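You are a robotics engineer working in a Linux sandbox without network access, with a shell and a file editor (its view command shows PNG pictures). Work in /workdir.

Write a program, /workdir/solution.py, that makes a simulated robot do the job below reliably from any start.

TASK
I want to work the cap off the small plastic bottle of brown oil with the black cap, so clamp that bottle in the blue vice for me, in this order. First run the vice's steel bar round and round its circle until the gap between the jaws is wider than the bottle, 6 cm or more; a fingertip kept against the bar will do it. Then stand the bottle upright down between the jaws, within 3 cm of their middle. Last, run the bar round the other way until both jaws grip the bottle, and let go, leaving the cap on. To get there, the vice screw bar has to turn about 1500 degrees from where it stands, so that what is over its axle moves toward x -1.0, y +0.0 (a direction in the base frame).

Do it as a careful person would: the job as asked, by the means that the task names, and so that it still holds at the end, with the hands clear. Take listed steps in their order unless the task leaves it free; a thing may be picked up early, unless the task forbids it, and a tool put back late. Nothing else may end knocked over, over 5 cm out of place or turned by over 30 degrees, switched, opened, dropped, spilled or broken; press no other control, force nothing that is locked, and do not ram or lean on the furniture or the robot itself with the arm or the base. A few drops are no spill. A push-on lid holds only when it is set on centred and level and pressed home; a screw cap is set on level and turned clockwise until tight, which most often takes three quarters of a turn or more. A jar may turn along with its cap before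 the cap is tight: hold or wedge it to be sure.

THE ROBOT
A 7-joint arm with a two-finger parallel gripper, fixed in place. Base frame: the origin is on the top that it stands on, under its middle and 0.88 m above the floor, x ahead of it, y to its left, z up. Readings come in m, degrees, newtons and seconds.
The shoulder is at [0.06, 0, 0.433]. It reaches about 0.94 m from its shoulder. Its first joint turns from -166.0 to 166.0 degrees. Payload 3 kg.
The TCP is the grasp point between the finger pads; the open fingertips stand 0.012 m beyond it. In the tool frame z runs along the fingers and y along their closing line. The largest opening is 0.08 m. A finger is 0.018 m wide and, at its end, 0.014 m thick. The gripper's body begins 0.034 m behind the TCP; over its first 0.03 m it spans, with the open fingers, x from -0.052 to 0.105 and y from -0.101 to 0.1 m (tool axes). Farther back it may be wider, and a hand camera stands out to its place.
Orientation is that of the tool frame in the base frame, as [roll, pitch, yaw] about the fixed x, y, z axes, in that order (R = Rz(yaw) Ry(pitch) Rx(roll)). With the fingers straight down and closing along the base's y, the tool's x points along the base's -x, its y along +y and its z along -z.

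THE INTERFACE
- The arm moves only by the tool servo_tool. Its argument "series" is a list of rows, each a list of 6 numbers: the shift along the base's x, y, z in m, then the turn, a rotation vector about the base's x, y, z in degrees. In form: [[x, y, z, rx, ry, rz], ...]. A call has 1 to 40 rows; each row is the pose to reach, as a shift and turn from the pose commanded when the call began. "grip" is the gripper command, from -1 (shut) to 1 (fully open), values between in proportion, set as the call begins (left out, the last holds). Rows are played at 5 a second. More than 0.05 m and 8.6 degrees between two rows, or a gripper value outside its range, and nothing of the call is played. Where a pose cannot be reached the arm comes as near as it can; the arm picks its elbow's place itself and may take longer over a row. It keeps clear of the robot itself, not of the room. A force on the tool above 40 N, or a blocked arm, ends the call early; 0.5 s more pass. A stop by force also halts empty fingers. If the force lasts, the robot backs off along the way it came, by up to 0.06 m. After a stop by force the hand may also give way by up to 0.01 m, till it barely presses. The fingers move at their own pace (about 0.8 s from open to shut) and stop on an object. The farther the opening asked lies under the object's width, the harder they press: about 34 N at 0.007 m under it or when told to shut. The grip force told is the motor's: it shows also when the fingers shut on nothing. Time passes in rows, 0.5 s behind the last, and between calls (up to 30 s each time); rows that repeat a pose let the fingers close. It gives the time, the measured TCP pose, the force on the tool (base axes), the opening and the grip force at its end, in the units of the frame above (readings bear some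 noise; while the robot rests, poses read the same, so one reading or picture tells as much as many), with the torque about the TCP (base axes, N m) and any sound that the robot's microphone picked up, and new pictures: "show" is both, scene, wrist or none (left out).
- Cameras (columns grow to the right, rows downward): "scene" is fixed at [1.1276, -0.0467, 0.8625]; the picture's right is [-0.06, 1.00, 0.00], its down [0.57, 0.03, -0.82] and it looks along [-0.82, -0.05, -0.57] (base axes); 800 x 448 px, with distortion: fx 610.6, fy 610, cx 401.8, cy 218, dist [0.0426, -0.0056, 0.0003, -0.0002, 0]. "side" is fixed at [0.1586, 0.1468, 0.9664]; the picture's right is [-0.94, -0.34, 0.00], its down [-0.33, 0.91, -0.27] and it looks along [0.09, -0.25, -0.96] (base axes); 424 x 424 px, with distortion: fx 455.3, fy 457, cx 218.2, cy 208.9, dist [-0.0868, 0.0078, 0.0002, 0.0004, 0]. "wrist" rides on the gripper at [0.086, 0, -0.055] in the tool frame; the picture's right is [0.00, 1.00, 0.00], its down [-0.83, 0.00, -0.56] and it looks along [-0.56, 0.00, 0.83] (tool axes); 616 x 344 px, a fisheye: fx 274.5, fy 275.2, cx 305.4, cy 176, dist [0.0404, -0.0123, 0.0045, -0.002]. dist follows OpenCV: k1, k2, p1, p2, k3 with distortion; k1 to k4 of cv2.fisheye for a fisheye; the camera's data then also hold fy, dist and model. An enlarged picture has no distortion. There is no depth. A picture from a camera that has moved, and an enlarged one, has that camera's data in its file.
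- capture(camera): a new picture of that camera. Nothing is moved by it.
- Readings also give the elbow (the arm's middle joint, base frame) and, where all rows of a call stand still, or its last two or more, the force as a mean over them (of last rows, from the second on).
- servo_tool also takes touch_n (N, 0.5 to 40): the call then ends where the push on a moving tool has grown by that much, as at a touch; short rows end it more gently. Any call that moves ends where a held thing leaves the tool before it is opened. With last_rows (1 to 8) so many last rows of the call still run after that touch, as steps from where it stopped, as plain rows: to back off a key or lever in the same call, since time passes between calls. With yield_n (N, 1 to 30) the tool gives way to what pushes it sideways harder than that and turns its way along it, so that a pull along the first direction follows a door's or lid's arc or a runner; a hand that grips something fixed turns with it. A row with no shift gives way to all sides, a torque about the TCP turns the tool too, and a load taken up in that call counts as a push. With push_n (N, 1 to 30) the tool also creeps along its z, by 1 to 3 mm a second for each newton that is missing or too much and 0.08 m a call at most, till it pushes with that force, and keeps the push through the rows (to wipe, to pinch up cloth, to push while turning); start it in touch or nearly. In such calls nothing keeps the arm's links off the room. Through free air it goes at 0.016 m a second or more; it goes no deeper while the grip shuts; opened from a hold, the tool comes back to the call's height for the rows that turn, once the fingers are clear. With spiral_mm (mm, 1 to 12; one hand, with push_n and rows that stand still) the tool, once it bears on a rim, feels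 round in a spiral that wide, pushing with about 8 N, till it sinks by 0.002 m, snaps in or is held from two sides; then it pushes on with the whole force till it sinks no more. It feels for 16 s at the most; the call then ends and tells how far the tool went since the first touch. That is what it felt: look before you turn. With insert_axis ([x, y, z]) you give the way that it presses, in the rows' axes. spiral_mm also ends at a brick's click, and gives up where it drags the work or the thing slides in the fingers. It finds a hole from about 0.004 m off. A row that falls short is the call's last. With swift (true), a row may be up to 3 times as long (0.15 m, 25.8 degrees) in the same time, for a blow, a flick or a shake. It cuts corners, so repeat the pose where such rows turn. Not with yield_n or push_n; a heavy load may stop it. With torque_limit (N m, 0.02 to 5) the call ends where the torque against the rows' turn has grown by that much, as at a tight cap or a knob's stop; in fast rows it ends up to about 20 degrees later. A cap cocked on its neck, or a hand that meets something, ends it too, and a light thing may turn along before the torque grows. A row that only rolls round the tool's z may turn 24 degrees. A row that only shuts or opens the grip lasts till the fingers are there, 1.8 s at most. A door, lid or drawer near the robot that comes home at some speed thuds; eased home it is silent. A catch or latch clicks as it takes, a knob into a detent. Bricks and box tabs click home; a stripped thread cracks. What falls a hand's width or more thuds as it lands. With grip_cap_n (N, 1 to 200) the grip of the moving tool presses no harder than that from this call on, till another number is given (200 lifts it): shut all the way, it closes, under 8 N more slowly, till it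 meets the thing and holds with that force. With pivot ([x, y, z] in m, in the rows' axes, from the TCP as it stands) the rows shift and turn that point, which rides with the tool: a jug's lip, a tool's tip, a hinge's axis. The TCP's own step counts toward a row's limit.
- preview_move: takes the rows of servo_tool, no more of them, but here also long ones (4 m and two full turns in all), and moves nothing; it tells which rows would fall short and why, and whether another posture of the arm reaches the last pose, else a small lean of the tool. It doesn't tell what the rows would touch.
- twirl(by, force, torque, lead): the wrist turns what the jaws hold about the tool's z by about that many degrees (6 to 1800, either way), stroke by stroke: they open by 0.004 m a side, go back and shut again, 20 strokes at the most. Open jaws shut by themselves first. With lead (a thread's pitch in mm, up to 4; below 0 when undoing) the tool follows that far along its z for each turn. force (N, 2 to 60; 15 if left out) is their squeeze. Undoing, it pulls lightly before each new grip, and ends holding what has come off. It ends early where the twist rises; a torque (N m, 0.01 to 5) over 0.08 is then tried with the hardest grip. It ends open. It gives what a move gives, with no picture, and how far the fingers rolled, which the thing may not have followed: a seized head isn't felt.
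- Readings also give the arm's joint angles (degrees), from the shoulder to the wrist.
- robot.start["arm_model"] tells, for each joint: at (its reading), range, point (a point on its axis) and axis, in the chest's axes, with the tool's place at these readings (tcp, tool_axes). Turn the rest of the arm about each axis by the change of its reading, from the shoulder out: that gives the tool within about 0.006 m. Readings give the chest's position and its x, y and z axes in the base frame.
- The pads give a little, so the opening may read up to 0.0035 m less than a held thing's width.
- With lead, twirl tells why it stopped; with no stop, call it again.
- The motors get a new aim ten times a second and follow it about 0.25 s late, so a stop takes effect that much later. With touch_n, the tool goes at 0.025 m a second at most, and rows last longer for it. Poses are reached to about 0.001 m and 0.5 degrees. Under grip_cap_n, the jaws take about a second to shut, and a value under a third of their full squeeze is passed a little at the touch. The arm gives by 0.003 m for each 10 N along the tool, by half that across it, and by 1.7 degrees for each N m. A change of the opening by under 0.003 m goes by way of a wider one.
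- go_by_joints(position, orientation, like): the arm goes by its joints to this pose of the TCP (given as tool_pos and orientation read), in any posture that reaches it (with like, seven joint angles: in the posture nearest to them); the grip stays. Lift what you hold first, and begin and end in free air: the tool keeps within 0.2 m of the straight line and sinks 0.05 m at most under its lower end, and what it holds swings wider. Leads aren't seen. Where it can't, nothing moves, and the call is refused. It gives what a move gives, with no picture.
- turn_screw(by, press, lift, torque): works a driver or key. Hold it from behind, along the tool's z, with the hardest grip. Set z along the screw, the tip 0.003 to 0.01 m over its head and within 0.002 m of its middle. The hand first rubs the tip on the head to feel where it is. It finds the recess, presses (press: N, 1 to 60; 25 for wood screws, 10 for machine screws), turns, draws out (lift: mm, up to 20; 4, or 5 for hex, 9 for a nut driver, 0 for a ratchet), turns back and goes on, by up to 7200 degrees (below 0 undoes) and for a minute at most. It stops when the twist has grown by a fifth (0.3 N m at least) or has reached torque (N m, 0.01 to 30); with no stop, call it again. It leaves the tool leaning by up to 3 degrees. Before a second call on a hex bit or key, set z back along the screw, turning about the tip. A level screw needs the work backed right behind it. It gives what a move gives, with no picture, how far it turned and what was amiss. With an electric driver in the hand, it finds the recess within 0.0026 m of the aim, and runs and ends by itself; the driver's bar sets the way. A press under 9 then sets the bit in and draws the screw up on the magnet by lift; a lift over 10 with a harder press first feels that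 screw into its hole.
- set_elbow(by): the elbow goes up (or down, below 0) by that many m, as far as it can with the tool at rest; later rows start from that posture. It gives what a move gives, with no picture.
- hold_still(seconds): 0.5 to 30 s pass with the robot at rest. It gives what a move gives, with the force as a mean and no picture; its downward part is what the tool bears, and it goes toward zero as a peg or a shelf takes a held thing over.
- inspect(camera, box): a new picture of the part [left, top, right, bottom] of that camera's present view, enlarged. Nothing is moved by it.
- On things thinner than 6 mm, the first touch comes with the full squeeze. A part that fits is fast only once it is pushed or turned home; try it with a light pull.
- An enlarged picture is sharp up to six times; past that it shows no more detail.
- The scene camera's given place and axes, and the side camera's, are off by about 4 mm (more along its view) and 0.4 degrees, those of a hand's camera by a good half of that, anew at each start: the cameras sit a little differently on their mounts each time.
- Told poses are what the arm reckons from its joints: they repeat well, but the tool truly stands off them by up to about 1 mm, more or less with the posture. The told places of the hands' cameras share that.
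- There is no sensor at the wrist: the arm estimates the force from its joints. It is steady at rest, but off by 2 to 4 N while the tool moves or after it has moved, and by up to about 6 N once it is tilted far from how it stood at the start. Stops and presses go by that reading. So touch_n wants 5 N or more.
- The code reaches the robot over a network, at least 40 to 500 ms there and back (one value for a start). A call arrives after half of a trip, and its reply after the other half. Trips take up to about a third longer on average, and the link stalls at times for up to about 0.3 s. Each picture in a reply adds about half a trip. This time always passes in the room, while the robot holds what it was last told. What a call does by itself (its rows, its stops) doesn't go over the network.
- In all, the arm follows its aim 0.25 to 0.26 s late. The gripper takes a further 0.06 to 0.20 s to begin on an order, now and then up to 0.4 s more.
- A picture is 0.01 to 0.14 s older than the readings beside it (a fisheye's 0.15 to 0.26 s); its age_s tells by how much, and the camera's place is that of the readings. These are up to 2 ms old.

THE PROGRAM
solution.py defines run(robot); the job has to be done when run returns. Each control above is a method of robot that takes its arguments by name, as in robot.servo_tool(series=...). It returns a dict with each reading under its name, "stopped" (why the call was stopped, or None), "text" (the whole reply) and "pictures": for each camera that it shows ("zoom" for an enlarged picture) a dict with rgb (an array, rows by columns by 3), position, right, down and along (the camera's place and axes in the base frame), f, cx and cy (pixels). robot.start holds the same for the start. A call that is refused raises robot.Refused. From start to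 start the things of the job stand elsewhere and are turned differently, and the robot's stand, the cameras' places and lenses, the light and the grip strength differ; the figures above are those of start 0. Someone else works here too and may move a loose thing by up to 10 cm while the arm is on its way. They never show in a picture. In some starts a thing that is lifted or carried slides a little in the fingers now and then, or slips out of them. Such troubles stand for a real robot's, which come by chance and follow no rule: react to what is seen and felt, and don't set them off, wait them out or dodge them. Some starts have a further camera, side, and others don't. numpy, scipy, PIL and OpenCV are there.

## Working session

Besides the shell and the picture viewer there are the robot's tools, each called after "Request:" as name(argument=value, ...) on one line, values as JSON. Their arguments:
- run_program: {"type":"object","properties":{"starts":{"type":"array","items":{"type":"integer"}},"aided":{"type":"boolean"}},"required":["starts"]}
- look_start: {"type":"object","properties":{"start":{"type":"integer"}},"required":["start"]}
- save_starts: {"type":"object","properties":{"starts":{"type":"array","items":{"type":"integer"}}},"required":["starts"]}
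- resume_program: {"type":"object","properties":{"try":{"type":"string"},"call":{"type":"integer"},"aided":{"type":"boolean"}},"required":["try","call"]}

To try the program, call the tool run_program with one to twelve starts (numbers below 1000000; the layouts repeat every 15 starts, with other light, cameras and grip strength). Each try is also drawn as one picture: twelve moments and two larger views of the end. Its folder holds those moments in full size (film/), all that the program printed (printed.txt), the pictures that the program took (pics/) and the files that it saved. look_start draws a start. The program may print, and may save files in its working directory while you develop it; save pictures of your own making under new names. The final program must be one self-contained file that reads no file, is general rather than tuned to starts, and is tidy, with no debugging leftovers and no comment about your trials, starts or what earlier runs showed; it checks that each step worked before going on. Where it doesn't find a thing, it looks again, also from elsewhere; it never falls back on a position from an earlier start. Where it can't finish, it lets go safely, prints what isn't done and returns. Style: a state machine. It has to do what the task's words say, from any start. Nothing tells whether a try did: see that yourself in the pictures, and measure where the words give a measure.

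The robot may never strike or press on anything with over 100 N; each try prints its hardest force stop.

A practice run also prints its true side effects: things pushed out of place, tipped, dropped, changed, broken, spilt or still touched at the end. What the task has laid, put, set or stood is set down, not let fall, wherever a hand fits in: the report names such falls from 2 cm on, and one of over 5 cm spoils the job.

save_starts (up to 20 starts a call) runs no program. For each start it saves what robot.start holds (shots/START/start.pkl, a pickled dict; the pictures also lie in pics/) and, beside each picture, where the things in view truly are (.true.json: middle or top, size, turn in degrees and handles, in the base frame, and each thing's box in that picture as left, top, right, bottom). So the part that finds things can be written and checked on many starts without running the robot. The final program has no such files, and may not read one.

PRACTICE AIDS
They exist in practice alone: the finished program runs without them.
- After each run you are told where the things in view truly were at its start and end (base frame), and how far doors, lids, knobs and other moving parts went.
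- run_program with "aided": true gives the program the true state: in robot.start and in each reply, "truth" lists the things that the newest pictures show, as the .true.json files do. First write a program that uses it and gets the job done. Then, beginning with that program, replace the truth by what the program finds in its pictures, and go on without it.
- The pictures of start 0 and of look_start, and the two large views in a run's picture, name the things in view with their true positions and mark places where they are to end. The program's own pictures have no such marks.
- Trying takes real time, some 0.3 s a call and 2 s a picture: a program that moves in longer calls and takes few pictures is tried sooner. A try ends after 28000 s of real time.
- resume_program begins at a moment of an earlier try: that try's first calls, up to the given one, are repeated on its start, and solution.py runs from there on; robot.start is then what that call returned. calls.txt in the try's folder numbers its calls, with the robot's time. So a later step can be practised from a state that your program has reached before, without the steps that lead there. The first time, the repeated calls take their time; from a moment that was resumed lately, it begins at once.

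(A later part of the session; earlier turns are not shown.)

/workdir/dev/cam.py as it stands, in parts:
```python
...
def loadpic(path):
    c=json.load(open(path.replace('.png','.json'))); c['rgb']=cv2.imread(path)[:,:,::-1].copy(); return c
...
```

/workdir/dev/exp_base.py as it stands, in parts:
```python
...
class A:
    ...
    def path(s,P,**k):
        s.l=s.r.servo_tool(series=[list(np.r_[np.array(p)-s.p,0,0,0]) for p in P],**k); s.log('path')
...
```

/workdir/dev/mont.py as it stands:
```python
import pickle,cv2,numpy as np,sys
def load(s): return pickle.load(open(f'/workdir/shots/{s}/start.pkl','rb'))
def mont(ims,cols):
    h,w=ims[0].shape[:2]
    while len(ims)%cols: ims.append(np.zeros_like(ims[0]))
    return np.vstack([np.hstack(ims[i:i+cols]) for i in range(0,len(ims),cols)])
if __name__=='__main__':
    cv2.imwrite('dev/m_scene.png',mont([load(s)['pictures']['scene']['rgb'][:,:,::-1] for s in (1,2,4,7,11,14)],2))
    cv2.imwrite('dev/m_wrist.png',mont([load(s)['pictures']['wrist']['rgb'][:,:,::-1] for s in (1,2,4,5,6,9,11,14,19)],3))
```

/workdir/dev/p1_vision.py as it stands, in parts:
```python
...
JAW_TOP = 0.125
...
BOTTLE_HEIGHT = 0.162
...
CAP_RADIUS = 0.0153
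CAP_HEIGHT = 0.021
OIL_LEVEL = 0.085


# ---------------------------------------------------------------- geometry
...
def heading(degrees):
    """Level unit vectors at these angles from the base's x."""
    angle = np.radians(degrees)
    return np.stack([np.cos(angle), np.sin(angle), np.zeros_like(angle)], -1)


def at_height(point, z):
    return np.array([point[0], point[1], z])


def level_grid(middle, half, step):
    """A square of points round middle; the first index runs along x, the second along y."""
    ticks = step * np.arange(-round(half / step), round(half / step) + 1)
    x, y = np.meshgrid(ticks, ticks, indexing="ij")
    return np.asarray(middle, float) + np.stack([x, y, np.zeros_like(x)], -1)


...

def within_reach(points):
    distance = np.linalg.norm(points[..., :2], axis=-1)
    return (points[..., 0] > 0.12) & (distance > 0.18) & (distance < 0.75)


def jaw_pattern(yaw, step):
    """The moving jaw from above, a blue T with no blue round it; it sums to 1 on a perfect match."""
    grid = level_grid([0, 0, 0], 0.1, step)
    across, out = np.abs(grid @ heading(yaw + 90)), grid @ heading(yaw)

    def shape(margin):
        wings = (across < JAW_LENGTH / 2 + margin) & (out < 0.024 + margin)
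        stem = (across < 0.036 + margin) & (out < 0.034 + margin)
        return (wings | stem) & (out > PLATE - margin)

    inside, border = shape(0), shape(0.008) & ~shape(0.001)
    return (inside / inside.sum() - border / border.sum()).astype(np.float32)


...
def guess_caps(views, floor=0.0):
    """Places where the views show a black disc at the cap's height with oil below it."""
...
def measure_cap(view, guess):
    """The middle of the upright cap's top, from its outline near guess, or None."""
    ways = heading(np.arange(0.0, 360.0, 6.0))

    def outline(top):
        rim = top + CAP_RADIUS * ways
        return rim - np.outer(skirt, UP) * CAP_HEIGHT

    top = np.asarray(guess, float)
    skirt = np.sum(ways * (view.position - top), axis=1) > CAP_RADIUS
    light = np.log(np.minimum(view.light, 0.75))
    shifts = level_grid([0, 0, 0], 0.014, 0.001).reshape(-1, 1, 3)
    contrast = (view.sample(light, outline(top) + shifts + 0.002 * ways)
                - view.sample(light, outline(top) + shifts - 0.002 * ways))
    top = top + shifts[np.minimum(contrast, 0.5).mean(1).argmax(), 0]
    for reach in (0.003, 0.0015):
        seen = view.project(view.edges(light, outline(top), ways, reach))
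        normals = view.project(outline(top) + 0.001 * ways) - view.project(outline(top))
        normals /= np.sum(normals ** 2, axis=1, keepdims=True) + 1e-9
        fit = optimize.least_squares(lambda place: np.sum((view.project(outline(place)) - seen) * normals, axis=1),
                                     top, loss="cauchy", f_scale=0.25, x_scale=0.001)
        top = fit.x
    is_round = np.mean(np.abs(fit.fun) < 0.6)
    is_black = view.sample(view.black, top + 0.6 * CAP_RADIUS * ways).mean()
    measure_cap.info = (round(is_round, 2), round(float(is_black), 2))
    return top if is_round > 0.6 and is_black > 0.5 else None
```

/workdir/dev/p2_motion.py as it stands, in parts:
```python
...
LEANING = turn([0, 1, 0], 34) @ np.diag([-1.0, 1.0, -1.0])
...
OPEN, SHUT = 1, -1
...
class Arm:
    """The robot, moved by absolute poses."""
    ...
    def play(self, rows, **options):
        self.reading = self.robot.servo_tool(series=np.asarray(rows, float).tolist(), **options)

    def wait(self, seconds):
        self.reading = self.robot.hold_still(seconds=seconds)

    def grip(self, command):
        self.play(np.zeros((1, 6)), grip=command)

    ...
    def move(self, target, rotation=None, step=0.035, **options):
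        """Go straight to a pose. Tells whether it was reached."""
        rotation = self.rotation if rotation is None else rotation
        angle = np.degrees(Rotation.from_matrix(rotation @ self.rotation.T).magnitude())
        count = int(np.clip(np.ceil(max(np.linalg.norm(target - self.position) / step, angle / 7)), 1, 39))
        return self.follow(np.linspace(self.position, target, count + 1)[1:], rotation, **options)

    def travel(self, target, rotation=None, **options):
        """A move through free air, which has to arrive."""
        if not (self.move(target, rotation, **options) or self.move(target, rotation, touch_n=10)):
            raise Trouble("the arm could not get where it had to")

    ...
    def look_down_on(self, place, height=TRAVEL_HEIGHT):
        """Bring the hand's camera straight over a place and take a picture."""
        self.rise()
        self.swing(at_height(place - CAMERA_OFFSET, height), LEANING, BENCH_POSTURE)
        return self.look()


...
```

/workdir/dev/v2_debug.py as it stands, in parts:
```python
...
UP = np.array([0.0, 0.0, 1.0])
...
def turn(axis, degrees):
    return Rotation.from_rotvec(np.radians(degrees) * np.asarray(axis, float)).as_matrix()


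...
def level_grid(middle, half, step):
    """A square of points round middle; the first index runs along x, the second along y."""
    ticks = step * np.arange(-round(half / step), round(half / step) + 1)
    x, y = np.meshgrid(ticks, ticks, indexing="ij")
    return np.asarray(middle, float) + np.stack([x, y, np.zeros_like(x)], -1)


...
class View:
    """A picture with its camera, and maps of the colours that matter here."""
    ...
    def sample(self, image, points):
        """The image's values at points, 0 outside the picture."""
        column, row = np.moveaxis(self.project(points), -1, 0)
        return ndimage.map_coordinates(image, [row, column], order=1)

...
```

```bash
cd /workdir && cat dev/p1_vision.py dev/p2_motion.py > solution.py && cat >> solution.py <<'E'

def run(robot):
    arm=Arm(robot)
    def T(tag):
        l=robot.capture(camera='wrist'); t={t['name']:t for t in l['truth']}
        print(tag, arm.reading['tool_pos'], arm.reading['force'], arm.opening, [(t[n]['centre'],t[n].get('tilt'),t[n].get('yaw')) for n in ('linseed oil bottle','lid') if n in t])
    T('start')
    arm.move(np.array([0.4023,-0.1477,0.207]), LEANING, step=0.004, touch_n=6); T('down')
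    arm.grip(OPEN); T('open')
    arm.travel(arm.position - 0.07 * LEANING[:, 2], LEANING, step=0.02); T('back')
    for i in range(3): arm.wait(3); T('wait')
E
```

```text
(no output)
```

Request:
resume_program(try="008_start13", call=39, aided=true)

```text
start 13: the program ran to its end; ended at 100 s after 13 calls; force stops 0; side effects: none; picture: runs/010_start13/film.png
truly, at the start (base frame, m): vice screw bar middle [0.4, -0.23, 0.046], turned to 2700.0 degrees (shut 0.0, open 200.0); linseed oil bottle middle [0.373, 0.088, 0.079], turned 177.0 degrees; vice jaw middle [0.4, -0.155, 0.07], slid to 0.045 (shut 0.0, open 0.08)
truly, at the end (base frame, m): vice screw bar middle [0.4, -0.256, 0.046], turned to 4263.8 degrees (shut 0.0, open 200.0); linseed oil bottle middle [0.399, -0.156, 0.141], turned 178.0 degrees; vice jaw middle [0.4, -0.181, 0.07], slid to 0.0711 (shut 0.0, open 0.08); lid middle [0.399, -0.156, 0.216], turned 178.0 degrees; pasteboard care card middle [0.4, 0.155, 0.0], turned 4.0 degrees
truly, parts that move: vice screw bar turns from 0 (shut) to 200 (open) degrees: 2700 at the start, 2700 to 4263.8 on the way, 4263.8 at the end; vice jaw slides from 0 (shut) to 80 (open) mm: 45 at the start, 45 to 71.1 on the way, 71.1 at the end; wax drawer slides from 0 (shut) to 330 (open) mm: 0 at the start, 0 to 0 on the way, 0 at the end; bench scale tare button slides from 0 (shut) to 2 (open) mm: -0 at the start, -0 to -0 on the way, -0 at the end; dial turns from 0 (shut) to 355 (open) degrees: 0 at the start, 0 to 0 on the way, 0 at the end; ink pad lid turns from 0 (shut) to 180 (open) degrees: 180 at the start, 180 to 180 on the way, 180 at the end
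start [0.4031, -0.1476, 0.3012] [1.1, 0.4, -2.4] 0.0295 [([0.4, -0.148, 0.229], 0, 177.0), ([0.4, -0.148, 0.303], 0, 177.0)]
down [0.4023, -0.1479, 0.2132] [0.8, 0.0, -0.8] 0.0295 [([0.399, -0.148, 0.141], 0, 177.0), ([0.4, -0.148, 0.216], 0, 177.0)]
open [0.4022, -0.1478, 0.2129] [1.4, -1.3, -0.8] 0.08 [([0.399, -0.156, 0.141], 0, 178.0), ([0.399, -0.156, 0.216], 0, 178.0)]
back [0.4412, -0.147, 0.2712] [0.3, -0.4, -0.9] 0.08 [([0.399, -0.156, 0.141], 0, 178.0), ([0.399, -0.156, 0.216], 0, 178.0)]
wait [0.441, -0.1471, 0.2711] [1.0, -1.2, -0.5] 0.08 [([0.399, -0.156, 0.141], 0, 178.0), ([0.399, -0.156, 0.216], 0, 178.0)]
wait [0.441, -0.1471, 0.2711] [0.6, -1.2, -0.7] 0.08 [([0.399, -0.156, 0.141], 0, 178.0), ([0.399, -0.156, 0.216], 0, 178.0)]
wait [0.441, -0.1471, 0.2711] [0.8, -0.6, -1.7] 0.08 [([0.399, -0.156, 0.141], 0, 178.0), ([0.399, -0.156, 0.216], 0, 178.0)]
```

```bash
cd /workdir && cat dev/p1_vision.py dev/p2_motion.py > solution.py && cat >> solution.py <<'E'

def run(robot):
    arm=Arm(robot)
    def T(tag):
        l=robot.capture(camera='wrist'); t={t['name']:t for t in l['truth']}
        print(tag, arm.reading['tool_pos'], arm.reading['force'], arm.reading.get('mean force'), arm.opening, arm.reading['grasp_force'], [(t[n]['centre'],t[n].get('tilt'),t[n].get('yaw')) for n in ('linseed oil bottle',) if n in t])
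    arm.wait(0.5);T('start')
    arm.move(np.array([0.4023,-0.1477,0.207]), LEANING, step=0.004, touch_n=6); T('down')
    arm.play([[0,0,-0.002,0,0,0]]*3); T('press'); print(arm.reading['text'][-400:], arm.reading.keys())
    arm.play([[0,0,0.002,0,0,0]]*3); T('unpress')
    arm.grip(2*(arm.opening+0.005)/0.08-1); T('ease')
    arm.grip(OPEN); T('open')
    arm.travel(arm.position - 0.07 * LEANING[:, 2], LEANING, step=0.02); T('back')
E
```

```text
(no output)
```

Request:
resume_program(try="008_start13", call=39, aided=true)

```text
start 13: the program ran to its end; ended at 93 s after 14 calls; force stops 0; side effects: none; picture: runs/011_start13/film.png
truly, at the start (base frame, m): vice screw bar middle [0.4, -0.23, 0.046], turned to 2700.0 degrees (shut 0.0, open 200.0); linseed oil bottle middle [0.373, 0.088, 0.079], turned 177.0 degrees; vice jaw middle [0.4, -0.155, 0.07], slid to 0.045 (shut 0.0, open 0.08)
truly, at the end (base frame, m): vice screw bar middle [0.4, -0.256, 0.046], turned to 4263.8 degrees (shut 0.0, open 200.0); linseed oil bottle middle [0.399, -0.151, 0.141], turned 178.0 degrees; vice jaw middle [0.4, -0.181, 0.07], slid to 0.0711 (shut 0.0, open 0.08); lid middle [0.399, -0.151, 0.216], turned 178.0 degrees; pasteboard care card middle [0.4, 0.155, 0.0], turned 4.0 degrees
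truly, parts that move: vice screw bar turns from 0 (shut) to 200 (open) degrees: 2700 at the start, 2700 to 4263.8 on the way, 4263.8 at the end; vice jaw slides from 0 (shut) to 80 (open) mm: 45 at the start, 45 to 71.1 on the way, 71.1 at the end; bench scale tare button slides from 0 (shut) to 2 (open) mm: -0 at the start, -0 to -0 on the way, -0 at the end
start [0.403, -0.1476, 0.3012] [1.2, 0.4, -1.6] [1.14, 0.3, -1.95] 0.0295 41.4 [([0.4, -0.148, 0.229], 0, 177.0)]
down [0.4021, -0.1476, 0.2132] [1.5, -1.9, 0.0] None 0.0295 40.9 [([0.399, -0.148, 0.141], 0, 177.0)]
press [0.4022, -0.1476, 0.2132] [1.3, -1.1, 2.8] [1.2, -1.25, 2.83] 0.0295 41.2 [([0.399, -0.148, 0.141], 0, 177.0)]
[180.0, -34.0, 180.0]
force: [1.3, -1.1, 2.8]
mean force: [1.2, -1.25, 2.83]
moment: [0.12, -0.03, 0.25]
gripper_width: 0.0295
grasp_force: 41.2
joint angles: [-15.6, 11.8, -3.2, 138.4, -11.0, 62.7, -11.0]
elbow: [0.199, -0.0441, 0.725]
joints allow a turn about the tool's z of: [130.0, -200.0]
chest position: [0.0001, -0.0002, 0.433]
chest axes: [[1.0, 0.0, 0.0], [0.0, 1.0, 0.0], [0.0, 0.0, 1.0]] dict_keys(['stopped', 'text', 'clock', 'tool_pos', 'orientation', 'force', 'mean force', 'moment', 'gripper_width', 'grasp_force', 'joint angles', 'elbow', "joints allow a turn about the tool's z of", 'chest position', 'chest axes', 'truth', 'pictures'])
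unpress [0.4022, -0.1476, 0.2132] [1.4, -0.9, -0.1] [1.46, -0.89, -0.28] 0.0295 41.0 [([0.399, -0.148, 0.141], 0, 177.0)]
ease [0.4022, -0.1476, 0.2132] [1.4, -1.8, -0.7] [1.37, -1.37, -0.56] 0.0347 0.5 [([0.399, -0.15, 0.141], 0, 178.0)]
open [0.4023, -0.1477, 0.2131] [1.4, -2.1, -0.5] [1.38, -2.01, -0.6] 0.0798 0.1 [([0.399, -0.151, 0.141], 0, 178.0)]
back [0.441, -0.1473, 0.2713] [-0.2, -1.4, -0.5] None 0.0798 0.0 [([0.399, -0.151, 0.141], 0, 178.0)]
```

```bash
cd /workdir && cp dev/v2_debug.py solution.py && cat > dev/t7.py <<'E'
import sys,glob,time; sys.path.insert(0,'dev')
from cam import loadpic
exec(open('dev/p1_vision.py').read())
np.set_printoptions(precision=4,suppress=True,linewidth=200)
CO=turn([0,1,0],34)@np.diag([-1.,1,-1])@[0.086,0,-0.055]
def foot(view):
    tcp=view.position-CO
    grid=level_grid(tcp-0.151*UP,0.1,0.001)
    oil=ndimage.gaussian_filter(view.sample(view.oil,grid),1.5)
    prof=oil[:,88:113].mean(1)
    i=np.argmax(prof>0.5*prof.max())
    return grid[i,0,0]-tcp[0], prof.max(), (oil*grid[...,1]).sum()/oil.sum()-tcp[1]
for d in sorted(glob.glob('runs/009_*')+glob.glob('runs/008_*')):
    out=[]
    for p in sorted(glob.glob(d+'/pics/*wrist.png')):
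        c=loadpic(p); z=c['position'][2]-CO[2]
        if abs(z-.151)<.003 or abs(z-.301)<.003: out.append(foot(View(c)))
    out=np.array(out); print(d[5:],(out[:,0]*1000).round(),out[:,1].round(2),(out[:,2]*1000).round())
E
python dev/t7.py
```

```text
008_start10 [-15. -17. -14. -14.] [1. 1. 1. 1.] [-1. -1. -4. -4.]
008_start11 [-15. -17. -15. -15.] [1. 1. 1. 1.] [-1. -0. -2. -2.]
008_start12 [-15. -17. -14. -14.] [1. 1. 1. 1.] [-0. -2. -4. -4.]
008_start13 [-13. -17. -15. -15.] [0.96 1.   1.   1.  ] [-1. -1. -1. -1.]
008_start14 [-15. -18. -16. -16.] [0.58 1.   1.   1.  ] [ 2. -1. -2. -2.]
008_start15 [-16. -18. -17. -17.] [1. 1. 1. 1.] [-0. -0. -1. -1.]
008_start16 [-16. -19. -14. -13.] [0.69 1.   0.92 0.91] [ 5. -2. -7. -8.]
008_start17 [-17. -19. -17. -16.] [1. 1. 1. 1.] [-1. -2. -3. -3.]
008_start18 [-17. -16. -13. -13.] [0.43 1.   0.98 0.96] [ 1. -1. -7. -8.]
008_start7 [-14. -16. -13. -13.] [0.56 1.   0.98 0.94] [-2. -2. -6. -7.]
008_start8 [-13. -17. -16. -16.] [0.93 1.   1.   0.99] [ 3. -2. -4. -5.]
008_start9 [-16. -17. -15. -15.] [0.96 1.   1.   1.  ] [-1. -3. -6. -6.]
009_start101 [-16. -18. -16. -16.] [1. 1. 1. 1.] [-1. -3. -3. -3.]
009_start102 [-15. -19. -16. -16.] [1. 1. 1. 1.] [-0. -2. -3. -3.]
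009_start103 [-17. -17. -13. -13.] [0.64 1.   0.89 0.83] [-4. -1. -8. -8.]
009_start104 [-15. -17. -14. -14.] [0.76 1.   0.99 1.  ] [-2. -1. -5. -5.]
009_start105 [-17. -18. -16. -16.] [0.99 1.   1.   1.  ] [-1. -1. -1. -1.]
009_start106 [-16. -18. -16. -15.] [0.87 1.   1.   1.  ] [ 4. -0. -2. -2.]
009_start107 [-16. -18. -16. -16.] [1. 1. 1. 1.] [ 1. -1. -3. -2.]
009_start108 [-18. -19. -17. -17.] [0.48 1.   1.   1.  ] [ 3.  0. -2. -2.]
009_start109 [-16. -17. -15. -15.] [0.98 1.   1.   1.  ] [-1. -2. -3. -3.]
009_start110 [-15. -18. -15. -15.] [0.78 1.   0.98 0.98] [ 1. -2. -4. -4.]
009_start111 [-16. -17. -14. -14.] [0.33 1.   1.   1.  ] [ 4. -1. -4. -5.]
009_start112 [-16. -18. -16. -15.] [0.54 1.   1.   1.  ] [-1. -1. -3. -3.]
```

```bash
cd /workdir && cat dev/p1_vision.py dev/p2_motion.py > solution.py && cat >> solution.py <<'E'

def run(robot):
    import pickle
    arm=Arm(robot); out=[]
    def T(cam='wrist'):
        l=robot.capture(camera=cam); t={t['name']:t for t in l['truth']}
        return l['pictures'][cam], t
    arm.look_down_on(np.array([0.4,0,0]),0.36)
    p,t=T(); c=np.array(t['linseed oil bottle']['centre']); vx=t['vice jaw']['centre'][0]
    g=at_height(c,0.151)
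    for tilt in (-14,-7,7,14):
        p,t=T(); g=at_height(t['linseed oil bottle']['centre'],0.151)
        H=turn([0,1,0],tilt)@LEANING
        arm.travel(g-0.07*H[:,2],H); arm.move(g,H,step=0.02); arm.grip(SHUT)
        arm.move(g+0.15*UP,H); arm.move(g+0.15*UP,LEANING)
        p,t=T(); out.append((tilt,p,t['linseed oil bottle'],t.get('lid'),arm.position))
        arm.move(g+0.15*UP,H); arm.move(g+0.01*UP,H); arm.move(g,H,step=0.004)
        arm.grip(-0.1); arm.grip(OPEN); arm.move(g-0.07*H[:,2],H)
    p,t=T(); g=at_height(t['linseed oil bottle']['centre'],0.151)
    arm.travel(g-0.07*LEANING[:,2],LEANING); arm.move(g,LEANING,step=0.02); arm.grip(SHUT)
    k=int(round(c[0]*1000))%4
    V=np.array([vx,-0.148,0.301]); top=g+0.15*UP
    if k==0: arm.move(g+0.04*UP); arm.move(top,step=0.02,grip=-0.1)
    elif k==1: arm.move(top); arm.grip(-0.1)
    elif k==2: arm.move(top); arm.move(V,step=0.02,grip=-0.1)
    else: arm.move(top); arm.move((top+V)/2); arm.move(V,step=0.02,grip=-0.1)
    print(k,[l for l in arm.reading['text'].split('\n') if 'ound' in l or 'stopp' in l])
    arm.grip(OPEN)
    arm.look_down_on(np.array([0.4,0,0]),0.36)
    p,t=T(); p2,t2=T('scene'); print(t.get('linseed oil bottle'))
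    pickle.dump((out,p,p2,t),open('tilts.pkl','wb'))
E
```

```text
(no output)
```

Request:
run_program(starts=[0,1,2,4,5,6], aided=true)

```text
start 0: the program ran to its end; ended at 88 s after 68 calls; force stops 0; side effects: linseed bottle tipped; linseed bottle was dropped, not set down; picture: runs/012_start0/film.png
truly, at the start (base frame, m): vice screw bar middle [0.35, -0.23, 0.046], turned to 2700.0 degrees (shut 0.0, open 200.0); linseed oil bottle middle [0.317, 0.087, 0.079], turned -82.0 degrees; vice jaw middle [0.35, -0.155, 0.07], slid to 0.045 (shut 0.0, open 0.08)
truly, at the end (base frame, m): vice screw bar middle [0.35, -0.23, 0.046], turned to 2700.0 degrees (shut 0.0, open 200.0); linseed oil bottle middle [0.323, 0.197, 0.03], turned -9.0 degrees; vice jaw middle [0.35, -0.155, 0.07], slid to 0.045 (shut 0.0, open 0.08); pasteboard care card middle [0.35, 0.157, 0.0], turned 4.0 degrees; lid middle [0.326, 0.271, 0.032], turned -9.0 degrees; ink pad middle [0.415, 0.274, 0.007], turned 0.0 degrees
truly, parts that move: vice screw bar turns from 0 (shut) to 200 (open) degrees: 2700 at the start, 2700 to 2700 on the way, 2700 at the end; vice jaw slides from 0 (shut) to 80 (open) mm: 45 at the start, 45 to 45 on the way, 45 at the end; bench scale tare button slides from 0 (shut) to 2 (open) mm: -0 at the start, -0 to -0 on the way, -0 at the end; dial turns from 0 (shut) to 355 (open) degrees: 0 at the start, 0 to 0 on the way, 0 at the end; ink pad lid turns from 0 (shut) to 180 (open) degrees: 180 at the start, 180 to 180 on the way, 180 at the end
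1 []
{'name': 'linseed oil bottle', 'centre': [0.323, 0.197, 0.03], 'size': [0.056, 0.056, 0.158], 'yaw': -9.0, 'tilt': 89, 'foot_top_z': [-0.005, 0.066]}

start 1: the program ran to its end; ended at 103 s after 68 calls; force stops 0; side effects: linseed bottle was dropped, not set down; linseed oil bottle was let fall 5 cm into its place; picture: runs/012_start1/film.png
truly, at the start (base frame, m): vice screw bar middle [0.35, -0.23, 0.046], turned to 2700.0 degrees (shut 0.0, open 200.0); linseed oil bottle middle [0.336, 0.038, 0.079], turned -4.0 degrees; vice jaw middle [0.35, -0.155, 0.07], slid to 0.045 (shut 0.0, open 0.08); lid middle [0.336, 0.038, 0.154], turned -4.0 degrees
truly, at the end (base frame, m): vice screw bar middle [0.35, -0.23, 0.046], turned to 2700.0 degrees (shut 0.0, open 200.0); linseed oil bottle middle [0.335, 0.038, 0.079], turned -2.0 degrees; vice jaw middle [0.35, -0.155, 0.07], slid to 0.045 (shut 0.0, open 0.08); lid middle [0.335, 0.038, 0.154], turned -2.0 degrees; pasteboard care card middle [0.35, 0.155, 0.0], turned 4.0 degrees; ink pad middle [0.415, 0.274, 0.007], turned 0.0 degrees
truly, parts that move: vice screw bar turns from 0 (shut) to 200 (open) degrees: 2700 at the start, 2700 to 2700 on the way, 2700 at the end; vice jaw slides from 0 (shut) to 80 (open) mm: 45 at the start, 45 to 45 on the way, 45 at the end; bench scale tare button slides from 0 (shut) to 2 (open) mm: -0 at the start, -0 to -0 on the way, -0 at the end; ink pad lid turns from 0 (shut) to 180 (open) degrees: 180 at the start, 180 to 180 on the way, 180 at the end; dial turns from 0 (shut) to 355 (open) degrees: 0 at the start, 0 to 0 on the way, 0 at the end
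0 []
{'name': 'linseed oil bottle', 'centre': [0.335, 0.038, 0.079], 'size': [0.056, 0.056, 0.158], 'yaw': -2.0, 'tilt': 0, 'foot_top_z': [0.0, 0.158]}

start 2: the program ran to its end; ended at 110 s after 69 calls; force stops 0; side effects: linseed bottle tipped; stamp was pushed out of place; linseed bottle was dropped, not set down; picture: runs/012_start2/film.png
truly, at the start (base frame, m): vice screw bar middle [0.45, -0.23, 0.046], turned to 2700.0 degrees (shut 0.0, open 200.0); linseed oil bottle middle [0.407, 0.093, 0.079], turned -7.0 degrees; vice jaw middle [0.45, -0.155, 0.07], slid to 0.045 (shut 0.0, open 0.08); lid middle [0.407, 0.093, 0.154], turned -7.0 degrees
truly, at the end (base frame, m): vice screw bar middle [0.45, -0.23, 0.046], turned to 2700.0 degrees (shut 0.0, open 200.0); linseed oil bottle middle [0.451, 0.222, 0.028], turned 31.0 degrees; vice jaw middle [0.45, -0.155, 0.07], slid to 0.045 (shut 0.0, open 0.08); pasteboard care card middle [0.449, 0.16, 0.0], turned 3.0 degrees; bench scale tare button middle [0.305, 0.184, 0.019], slid to -0.0 (shut 0.0, open 0.002); lid middle [0.41, 0.284, 0.027], turned 31.0 degrees
truly, parts that move: vice screw bar turns from 0 (shut) to 200 (open) degrees: 2700 at the start, 2700 to 2700 on the way, 2700 at the end; vice jaw slides from 0 (shut) to 80 (open) mm: 45 at the start, 45 to 45 on the way, 45 at the end; bench scale tare button slides from 0 (shut) to 2 (open) mm: -0 at the start, -0 to -0 on the way, -0 at the end; dial turns from 0 (shut) to 355 (open) degrees: 0 at the start, 0 to 0 on the way, 0 at the end; ink pad lid turns from 0 (shut) to 180 (open) degrees: 180 at the start, 180 to 180 on the way, 180 at the end
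3 []
{'name': 'linseed oil bottle', 'centre': [0.451, 0.222, 0.028], 'size': [0.056, 0.056, 0.158], 'yaw': 31.0, 'tilt': 91, 'foot_top_z': [-0.01, 0.066]}

start 4: the program ran to its end; ended at 93 s after 68 calls; force stops 0; side effects: linseed bottle tipped; linseed bottle was dropped, not set down; picture: runs/012_start4/film.png
truly, at the start (base frame, m): vice screw bar middle [0.4, -0.23, 0.046], turned to 2700.0 degrees (shut 0.0, open 200.0); linseed oil bottle middle [0.358, 0.067, 0.079], turned 81.0 degrees; vice jaw middle [0.4, -0.155, 0.07], slid to 0.045 (shut 0.0, open 0.08)
truly, at the end (base frame, m): vice screw bar middle [0.4, -0.23, 0.046], turned to 2700.0 degrees (shut 0.0, open 200.0); linseed oil bottle middle [0.393, 0.207, 0.028], turned 0.0 degrees; vice jaw middle [0.4, -0.155, 0.07], slid to 0.045 (shut 0.0, open 0.08); pasteboard care card middle [0.401, 0.172, 0.0], turned 4.0 degrees; bench scale tare button middle [0.255, 0.184, 0.019], slid to -0.0 (shut 0.0, open 0.002); lid middle [0.392, 0.282, 0.028], turned 0.0 degrees; rubber stamp middle [0.35, 0.28, 0.039], turned 0.0 degrees; ink pad middle [0.465, 0.274, 0.007], turned 0.0 degrees
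truly, parts that move: vice screw bar turns from 0 (shut) to 200 (open) degrees: 2700 at the start, 2700 to 2700 on the way, 2700 at the end; vice jaw slides from 0 (shut) to 80 (open) mm: 45 at the start, 45 to 45 on the way, 45 at the end; bench scale tare button slides from 0 (shut) to 2 (open) mm: -0 at the start, -0 to -0 on the way, -0 at the end; dial turns from 0 (shut) to 355 (open) degrees: 0 at the start, 0 to 0 on the way, 0 at the end; ink pad lid turns from 0 (shut) to 180 (open) degrees: 180 at the start, 180 to 180 on the way, 180 at the end; wax drawer slides from 0 (shut) to 330 (open) mm: 0 at the start, 0 to 0 on the way, 0 at the end
2 []
{'name': 'linseed oil bottle', 'centre': [0.393, 0.207, 0.028], 'size': [0.056, 0.056, 0.158], 'yaw': 0.0, 'tilt': 90, 'foot_top_z': [-0.007, 0.063]}

start 5: the program ran to its end; ended at 94 s after 69 calls; force stops 0; side effects: linseed bottle tipped; linseed bottle was dropped, not set down; picture: runs/012_start5/film.png
truly, at the start (base frame, m): vice screw bar middle [0.4, -0.23, 0.046], turned to 2700.0 degrees (shut 0.0, open 200.0); linseed oil bottle middle [0.379, 0.054, 0.079], turned 10.0 degrees; vice jaw middle [0.4, -0.155, 0.07], slid to 0.045 (shut 0.0, open 0.08)
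truly, at the end (base frame, m): vice screw bar middle [0.4, -0.23, 0.046], turned to 2700.0 degrees (shut 0.0, open 200.0); linseed oil bottle middle [0.284, 0.111, 0.028], turned 148.0 degrees; vice jaw middle [0.4, -0.155, 0.07], slid to 0.045 (shut 0.0, open 0.08); lid middle [0.245, 0.048, 0.028], turned 148.0 degrees; pasteboard care card middle [0.401, 0.156, 0.0], turned 4.0 degrees; bench scale tare button middle [0.255, 0.184, 0.019], slid to -0.0 (shut 0.0, open 0.002); rubber stamp middle [0.35, 0.28, 0.039], turned 0.0 degrees; ink pad middle [0.465, 0.274, 0.007], turned 0.0 degrees
truly, parts that move: vice screw bar turns from 0 (shut) to 200 (open) degrees: 2700 at the start, 2700 to 2700 on the way, 2700 at the end; vice jaw slides from 0 (shut) to 80 (open) mm: 45 at the start, 45 to 45 on the way, 45 at the end; bench scale tare button slides from 0 (shut) to 2 (open) mm: -0 at the start, -0 to -0 on the way, -0 at the end; ink pad lid turns from 0 (shut) to 180 (open) degrees: 180 at the start, 180 to 180 on the way, 180 at the end; dial turns from 0 (shut) to 355 (open) degrees: 0 at the start, 0 to 0 on the way, 0 at the end
3 []
{'name': 'linseed oil bottle', 'centre': [0.284, 0.111, 0.028], 'size': [0.056, 0.056, 0.158], 'yaw': 148.0, 'tilt': 90, 'foot_top_z': [-0.009, 0.065]}

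start 6: the program ran to its end; ended at 91 s after 68 calls; force stops 0; side effects: linseed bottle tipped; linseed bottle was dropped, not set down; linseed oil bottle was let fall 19 cm into its place; picture: runs/012_start6/film.png
truly, at the start (base frame, m): vice screw bar middle [0.45, -0.23, 0.046], turned to 2700.0 degrees (shut 0.0, open 200.0); linseed oil bottle middle [0.422, 0.045, 0.079], turned -168.0 degrees; vice jaw middle [0.45, -0.155, 0.07], slid to 0.045 (shut 0.0, open 0.08); lid middle [0.422, 0.045, 0.154], turned -168.0 degrees; pasteboard care card middle [0.45, 0.155, 0.0], turned 4.0 degrees; bench scale tare button middle [0.305, 0.184, 0.019], slid to -0.0 (shut 0.0, open 0.002); rubber stamp middle [0.4, 0.28, 0.039], turned 0.0 degrees
truly, at the end (base frame, m): vice screw bar middle [0.45, -0.23, 0.046], turned to 2700.0 degrees (shut 0.0, open 200.0); linseed oil bottle middle [0.416, 0.152, 0.028], turned -176.0 degrees; vice jaw middle [0.45, -0.155, 0.07], slid to 0.045 (shut 0.0, open 0.08); pasteboard care card middle [0.45, 0.157, 0.0], turned 4.0 degrees; lid middle [0.411, 0.226, 0.029], turned -176.0 degrees; bench scale tare button middle [0.305, 0.184, 0.019], slid to -0.0 (shut 0.0, open 0.002); rubber stamp middle [0.4, 0.28, 0.039], turned 0.0 degrees
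truly, parts that move: vice screw bar turns from 0 (shut) to 200 (open) degrees: 2700 at the start, 2700 to 2700 on the way, 2700 at the end; vice jaw slides from 0 (shut) to 80 (open) mm: 45 at the start, 45 to 45 on the way, 45 at the end; bench scale tare button slides from 0 (shut) to 2 (open) mm: -0 at the start, -0 to -0 on the way, -0 at the end; ink pad lid turns from 0 (shut) to 180 (open) degrees: 180 at the start, 180 to 180 on the way, 180 at the end; dial turns from 0 (shut) to 355 (open) degrees: 0 at the start, 0 to 0 on the way, 0 at the end; wax drawer slides from 0 (shut) to 330 (open) mm: 0 at the start, 0 to 0 on the way, 0 at the end
2 []
{'name': 'linseed oil bottle', 'centre': [0.416, 0.152, 0.028], 'size': [0.056, 0.056, 0.158], 'yaw': -176.0, 'tilt': 90, 'foot_top_z': [-0.005, 0.061]}
```

```bash
cd /workdir && cp dev/v2_debug.py solution.py && cat > dev/t8.py <<'E'
import sys,glob,pickle; sys.path.insert(0,'dev')
from mont import mont
exec(open('dev/p1_vision.py').read())
np.set_printoptions(precision=4,suppress=True,linewidth=200)
def foot(view,tcp):
    grid=level_grid(tcp-0.151*UP,0.1,0.001)
    oil=ndimage.gaussian_filter(view.sample(view.oil,grid),1.5)
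    prof=oil[:,88:113].mean(1)
    i=np.argmax(prof>0.5*prof.max())
    return round(1000*(grid[i,0,0]-tcp[0])), round(float(prof.max()),2)
ims=[]
for d in sorted(glob.glob('runs/012_*')):
    out,p,p2,t=pickle.load(open(d+'/tilts.pkl','rb'))
    print(d,[(tilt,b['tilt'],round(b['centre'][0]-tcp[0],3),foot(View(pic),tcp)) for tilt,pic,b,l,tcp in out])
    ims.append(p['rgb'][:,:,::-1])
cv2.imwrite('dev/m.png',mont(ims,2))
E
python dev/t8.py
```

```text
runs/012_start0 [(-14, 14, np.float64(-0.017), (-41, 1.0)), (-7, 7, np.float64(-0.009), (-31, 1.0)), (7, 7, np.float64(0.009), (-6, 1.0)), (14, 14, np.float64(0.017), (6, 1.0))]
runs/012_start1 [(-14, 14, np.float64(-0.018), (-41, 1.0)), (-7, 7, np.float64(-0.009), (-29, 1.0)), (7, 7, np.float64(0.009), (-4, 1.0)), (14, 14, np.float64(0.017), (8, 1.0))]
runs/012_start2 [(-14, 14, np.float64(-0.017), (-40, 1.0)), (-7, 7, np.float64(-0.008), (-29, 1.0)), (7, 7, np.float64(0.008), (-7, 1.0)), (14, 14, np.float64(0.018), (8, 1.0))]
runs/012_start4 [(-14, 14, np.float64(-0.018), (-56, 1.0)), (-7, 7, np.float64(-0.008), (-32, 1.0)), (7, 7, np.float64(0.009), (-6, 1.0)), (14, 14, np.float64(0.016), (5, 1.0))]
runs/012_start5 [(-14, 14, np.float64(-0.018), (-39, 1.0)), (-7, 7, np.float64(-0.008), (-25, 1.0)), (7, 7, np.float64(0.009), (-4, 1.0)), (14, 14, np.float64(0.017), (10, 1.0))]
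runs/012_start6 [(-14, 14, np.float64(-0.017), (-46, 1.0)), (-7, 7, np.float64(-0.009), (-34, 1.0)), (7, 7, np.float64(0.007), (-12, 1.0)), (14, 14, np.float64(0.017), (0, 1.0))]
```

View /workdir/dev/m.png

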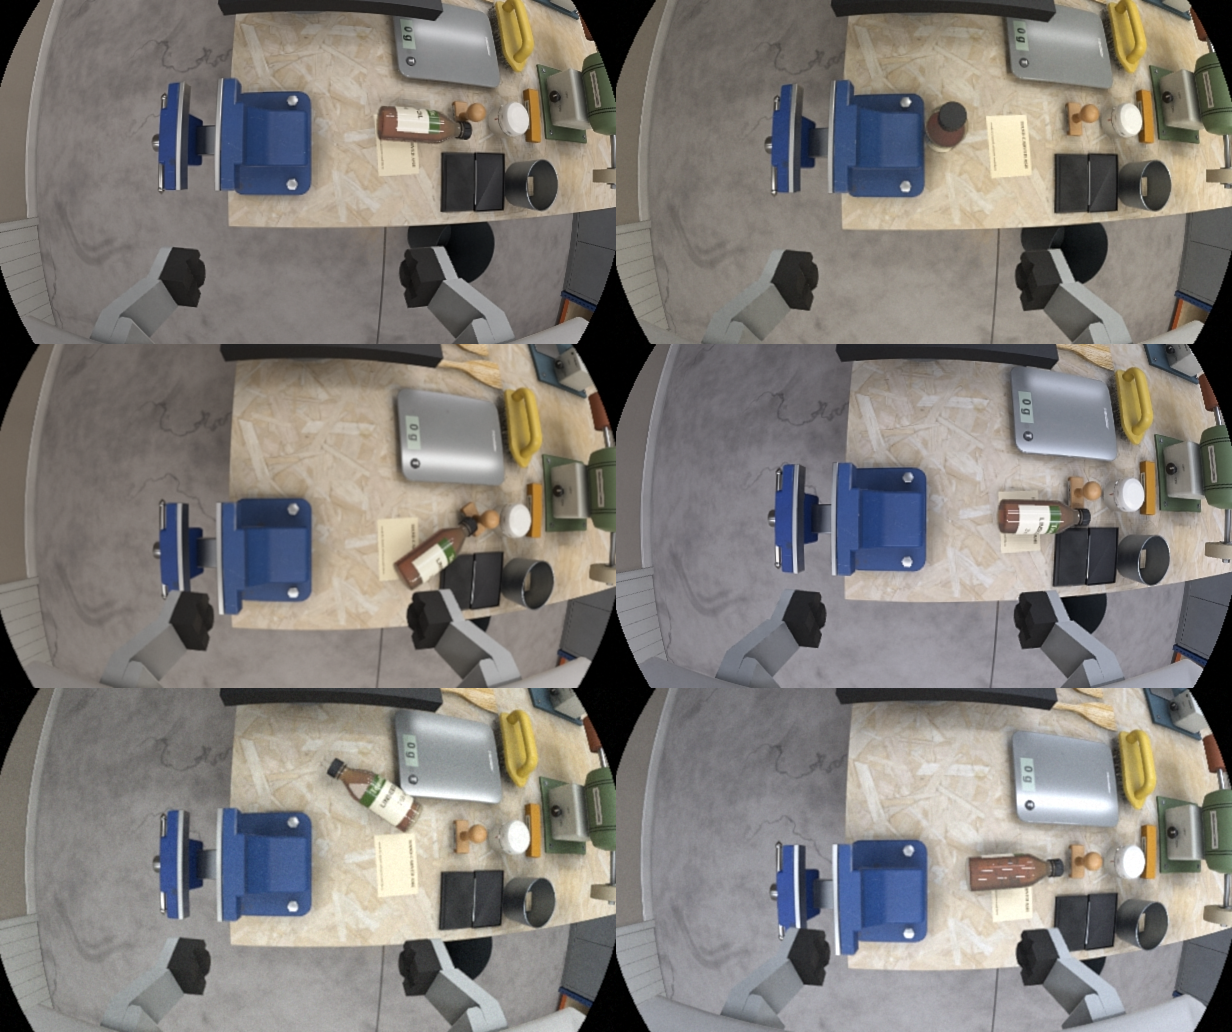

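```bash
cd /workdir && python - <<'E'
import re
s=open('dev/p1_vision.py').read()
s=re.sub(r"    measure_\w+\.info = .*\n","",s)
s=s.replace("OIL_LEVEL = 0.085\n","OIL_LEVEL = 0.085\nOIL_RADIUS = 0.025\n")
old=s[s.index("def within_reach(points):"):s.index("def jaw_pattern(")]
s=s.replace(old,"")
s=s.replace('''def level_grid(middle''','''def level_distance(one, other):
    return np.linalg.norm((one - other)[:2])


def within_reach(points):
    return (points[..., 0] > 0.2) & (np.linalg.norm(points[..., :2], axis=-1) < 0.75)


def level_grid(middle''')
s=s.replace('''    ways = heading(np.arange(0.0, 360.0, 6.0))

    def outline(top):
        rim = top + CAP_RADIUS * ways
        return rim - np.outer(skirt, UP) * CAP_HEIGHT

    top = np.asarray(guess, float)
    skirt = np.sum(ways * (view.position - top), axis=1) > CAP_RADIUS
    light''','''    top = np.asarray(guess, float)
    ways = heading(np.arange(0.0, 360.0, 6.0))
    side_shows = ways @ (view.position - top) > CAP_RADIUS

    def outline(place):
        return place + CAP_RADIUS * ways - np.outer(side_shows, UP) * CAP_HEIGHT

    light''')
s=s.rstrip('\n')+'''


def find_cap(view):
    """The cap of the bottle, standing on the bench or the vice, under a camera that looks down; or None."""
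    for floor in np.linspace(0, JAW_TOP, 5):
        for guess in guess_caps([view], floor):
            cap = measure_cap(view, guess)
            if cap is not None and abs(cap[2] - guess[2]) < 0.025:
                return cap
    return None


def measure_tilt(view, cap):
    """How far the held bottle's foot has swung towards the base's x, from the near edge of its oil."""
    depth = BOTTLE_HEIGHT - OIL_LEVEL
    grid = level_grid(cap - depth * UP, 0.06, 0.001)
    strip = np.abs(grid[0, :, 1] - cap[1]) < OIL_RADIUS / 3
    oil = ndimage.gaussian_filter1d(view.sample(view.oil, grid[:, strip]).mean(1), 1)
    if oil.max() < 0.5:
        return 0.0
    edge = grid[np.argmax(oil > oil.max() / 2), 0, 0]
    return float(np.degrees(np.arctan2(edge + OIL_RADIUS - cap[0], depth)))
'''
open('dev/p1_vision.py','w').write(s)
E
cat > dev/t9.py <<'E'
import sys,glob,pickle,time,re; sys.path.insert(0,'dev')
from cam import loadpic
exec(open('dev/p1_vision.py').read())
np.set_printoptions(precision=3,suppress=True,linewidth=200)
CO=turn([0,1,0],34)@np.diag([-1.,1,-1])@[0.086,0,-0.055]
for d in sorted(glob.glob('runs/012_*')):
    out,p,p2,t=pickle.load(open(d+'/tilts.pkl','rb')); r=[]
    for tilt,pic,b,l,tcp in out:
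        v=View(pic); cap=measure_cap(v,tcp+0.011*UP)
        r.append((tilt,None if cap is None else ((cap-tcp)*1000).round().tolist(),round(measure_tilt(v,tcp+0.011*UP if cap is None else cap))))
    print(d[5:],r,'lying:',find_cap(View(p)))
for d in sorted(glob.glob('runs/009_*')):
    out=[];t0=time.time()
    for p in sorted(glob.glob(d+'/pics/*wrist.png')):
        c=loadpic(p); tcp=c['position']-CO; z=tcp[2]; v=View(c)
        if abs(z-.301)<.003: out.append(round(measure_tilt(v,measure_cap(v,tcp+0.011*UP))))
        if abs(z-.36)<.003 or abs(z-.37)<.003: out.append(find_cap(v))
    out.append(find_cap(v))
    print(d[5:],*out,round(time.time()-t0,1))
E
python dev/t9.py
```

```text
012_start0 [(-14, [-2.0, -1.0, 12.0], -10), (-7, [-2.0, -1.0, 12.0], -5), (7, [1.0, -2.0, 8.0], 4), (14, [3.0, -2.0, 4.0], 10)] lying: [0.287 0.378 0.156]
012_start1 [(-14, [-1.0, -2.0, 14.0], -11), (-7, [-1.0, -2.0, 14.0], -5), (7, [2.0, -2.0, 10.0], 4), (14, [5.0, -2.0, 6.0], 10)] lying: [0.332 0.036 0.151]
012_start2 [(-14, [-1.0, 2.0, 11.0], -10), (-7, [-1.0, 2.0, 10.0], -5), (7, [1.0, 2.0, 7.0], 5), (14, [4.0, 2.0, 2.0], 10)] lying: [0.221 0.132 0.211]
012_start4 [(-14, [-1.0, -0.0, 8.0], -17), (-7, [-0.0, -0.0, 8.0], -7), (7, [2.0, -1.0, 3.0], 4), (14, [3.0, -1.0, -0.0], 10)] lying: [ 0.483 -0.098  0.249]
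012_start5 [(-14, [1.0, -0.0, 8.0], -10), (-7, [2.0, -0.0, 7.0], -5), (7, [4.0, -1.0, 4.0], 4), (14, [6.0, -2.0, 2.0], 10)] lying: [ 0.486 -0.101  0.247]
012_start6 [(-14, [-4.0, 1.0, 7.0], -10), (-7, [-3.0, 1.0, 7.0], -6), (7, [-2.0, 1.0, 4.0], 5), (14, [-8.0, 0.0, 11.0], 15)] lying: [ 0.479 -0.098  0.241]
009_start101 [0.329 0.479 0.145] [0.557 0.099 0.167] -1 0 0 [ 0.439 -0.134  0.165] 0.7
009_start102 [0.374 0.096 0.142] [0.376 0.101 0.141] -1 0 0 [ 0.397 -0.14   0.223] 0.9
009_start103 [ 0.476 -0.16   0.254] [ 0.491 -0.015  0.238] 0 1 1 [ 0.396 -0.137  0.167] 1.3
009_start104 [0.336 0.384 0.206] [ 0.533 -0.24   0.183] -1 1 1 [ 0.398 -0.137  0.217] 1.1
009_start105 [0.314 0.101 0.139] [0.314 0.105 0.137] -1 0 0 [ 0.348 -0.134  0.218] 0.8
009_start106 [0.332 0.047 0.146] [0.333 0.052 0.142] -1 1 1 [ 0.341 -0.131  0.164] 0.6
009_start107 [0.413 0.222 0.209] [0.537 0.113 0.237] [ 0.537 -0.21   0.25 ] -1 0 0 [ 0.447 -0.138  0.213] 1.7
009_start108 [0.38  0.042 0.142] [0.379 0.047 0.14 ] -1 1 0 [ 0.401 -0.141  0.165] 0.6
009_start109 [0.323 0.383 0.137] [ 0.484 -0.22   0.253] -1 0 0 [ 0.399 -0.141  0.218] 1.2
009_start110 None [ 0.484 -0.216  0.251] -1 1 1 [ 0.4   -0.14   0.218] 1.6
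009_start111 [ 0.544 -0.176  0.25 ] [0.589 0.026 0.151] -1 1 1 [ 0.45  -0.139  0.216] 1.1
009_start112 [0.328 0.081 0.138] [0.328 0.085 0.139] -1 1 1 [ 0.433 -0.049  0.2  ] 0.8
```

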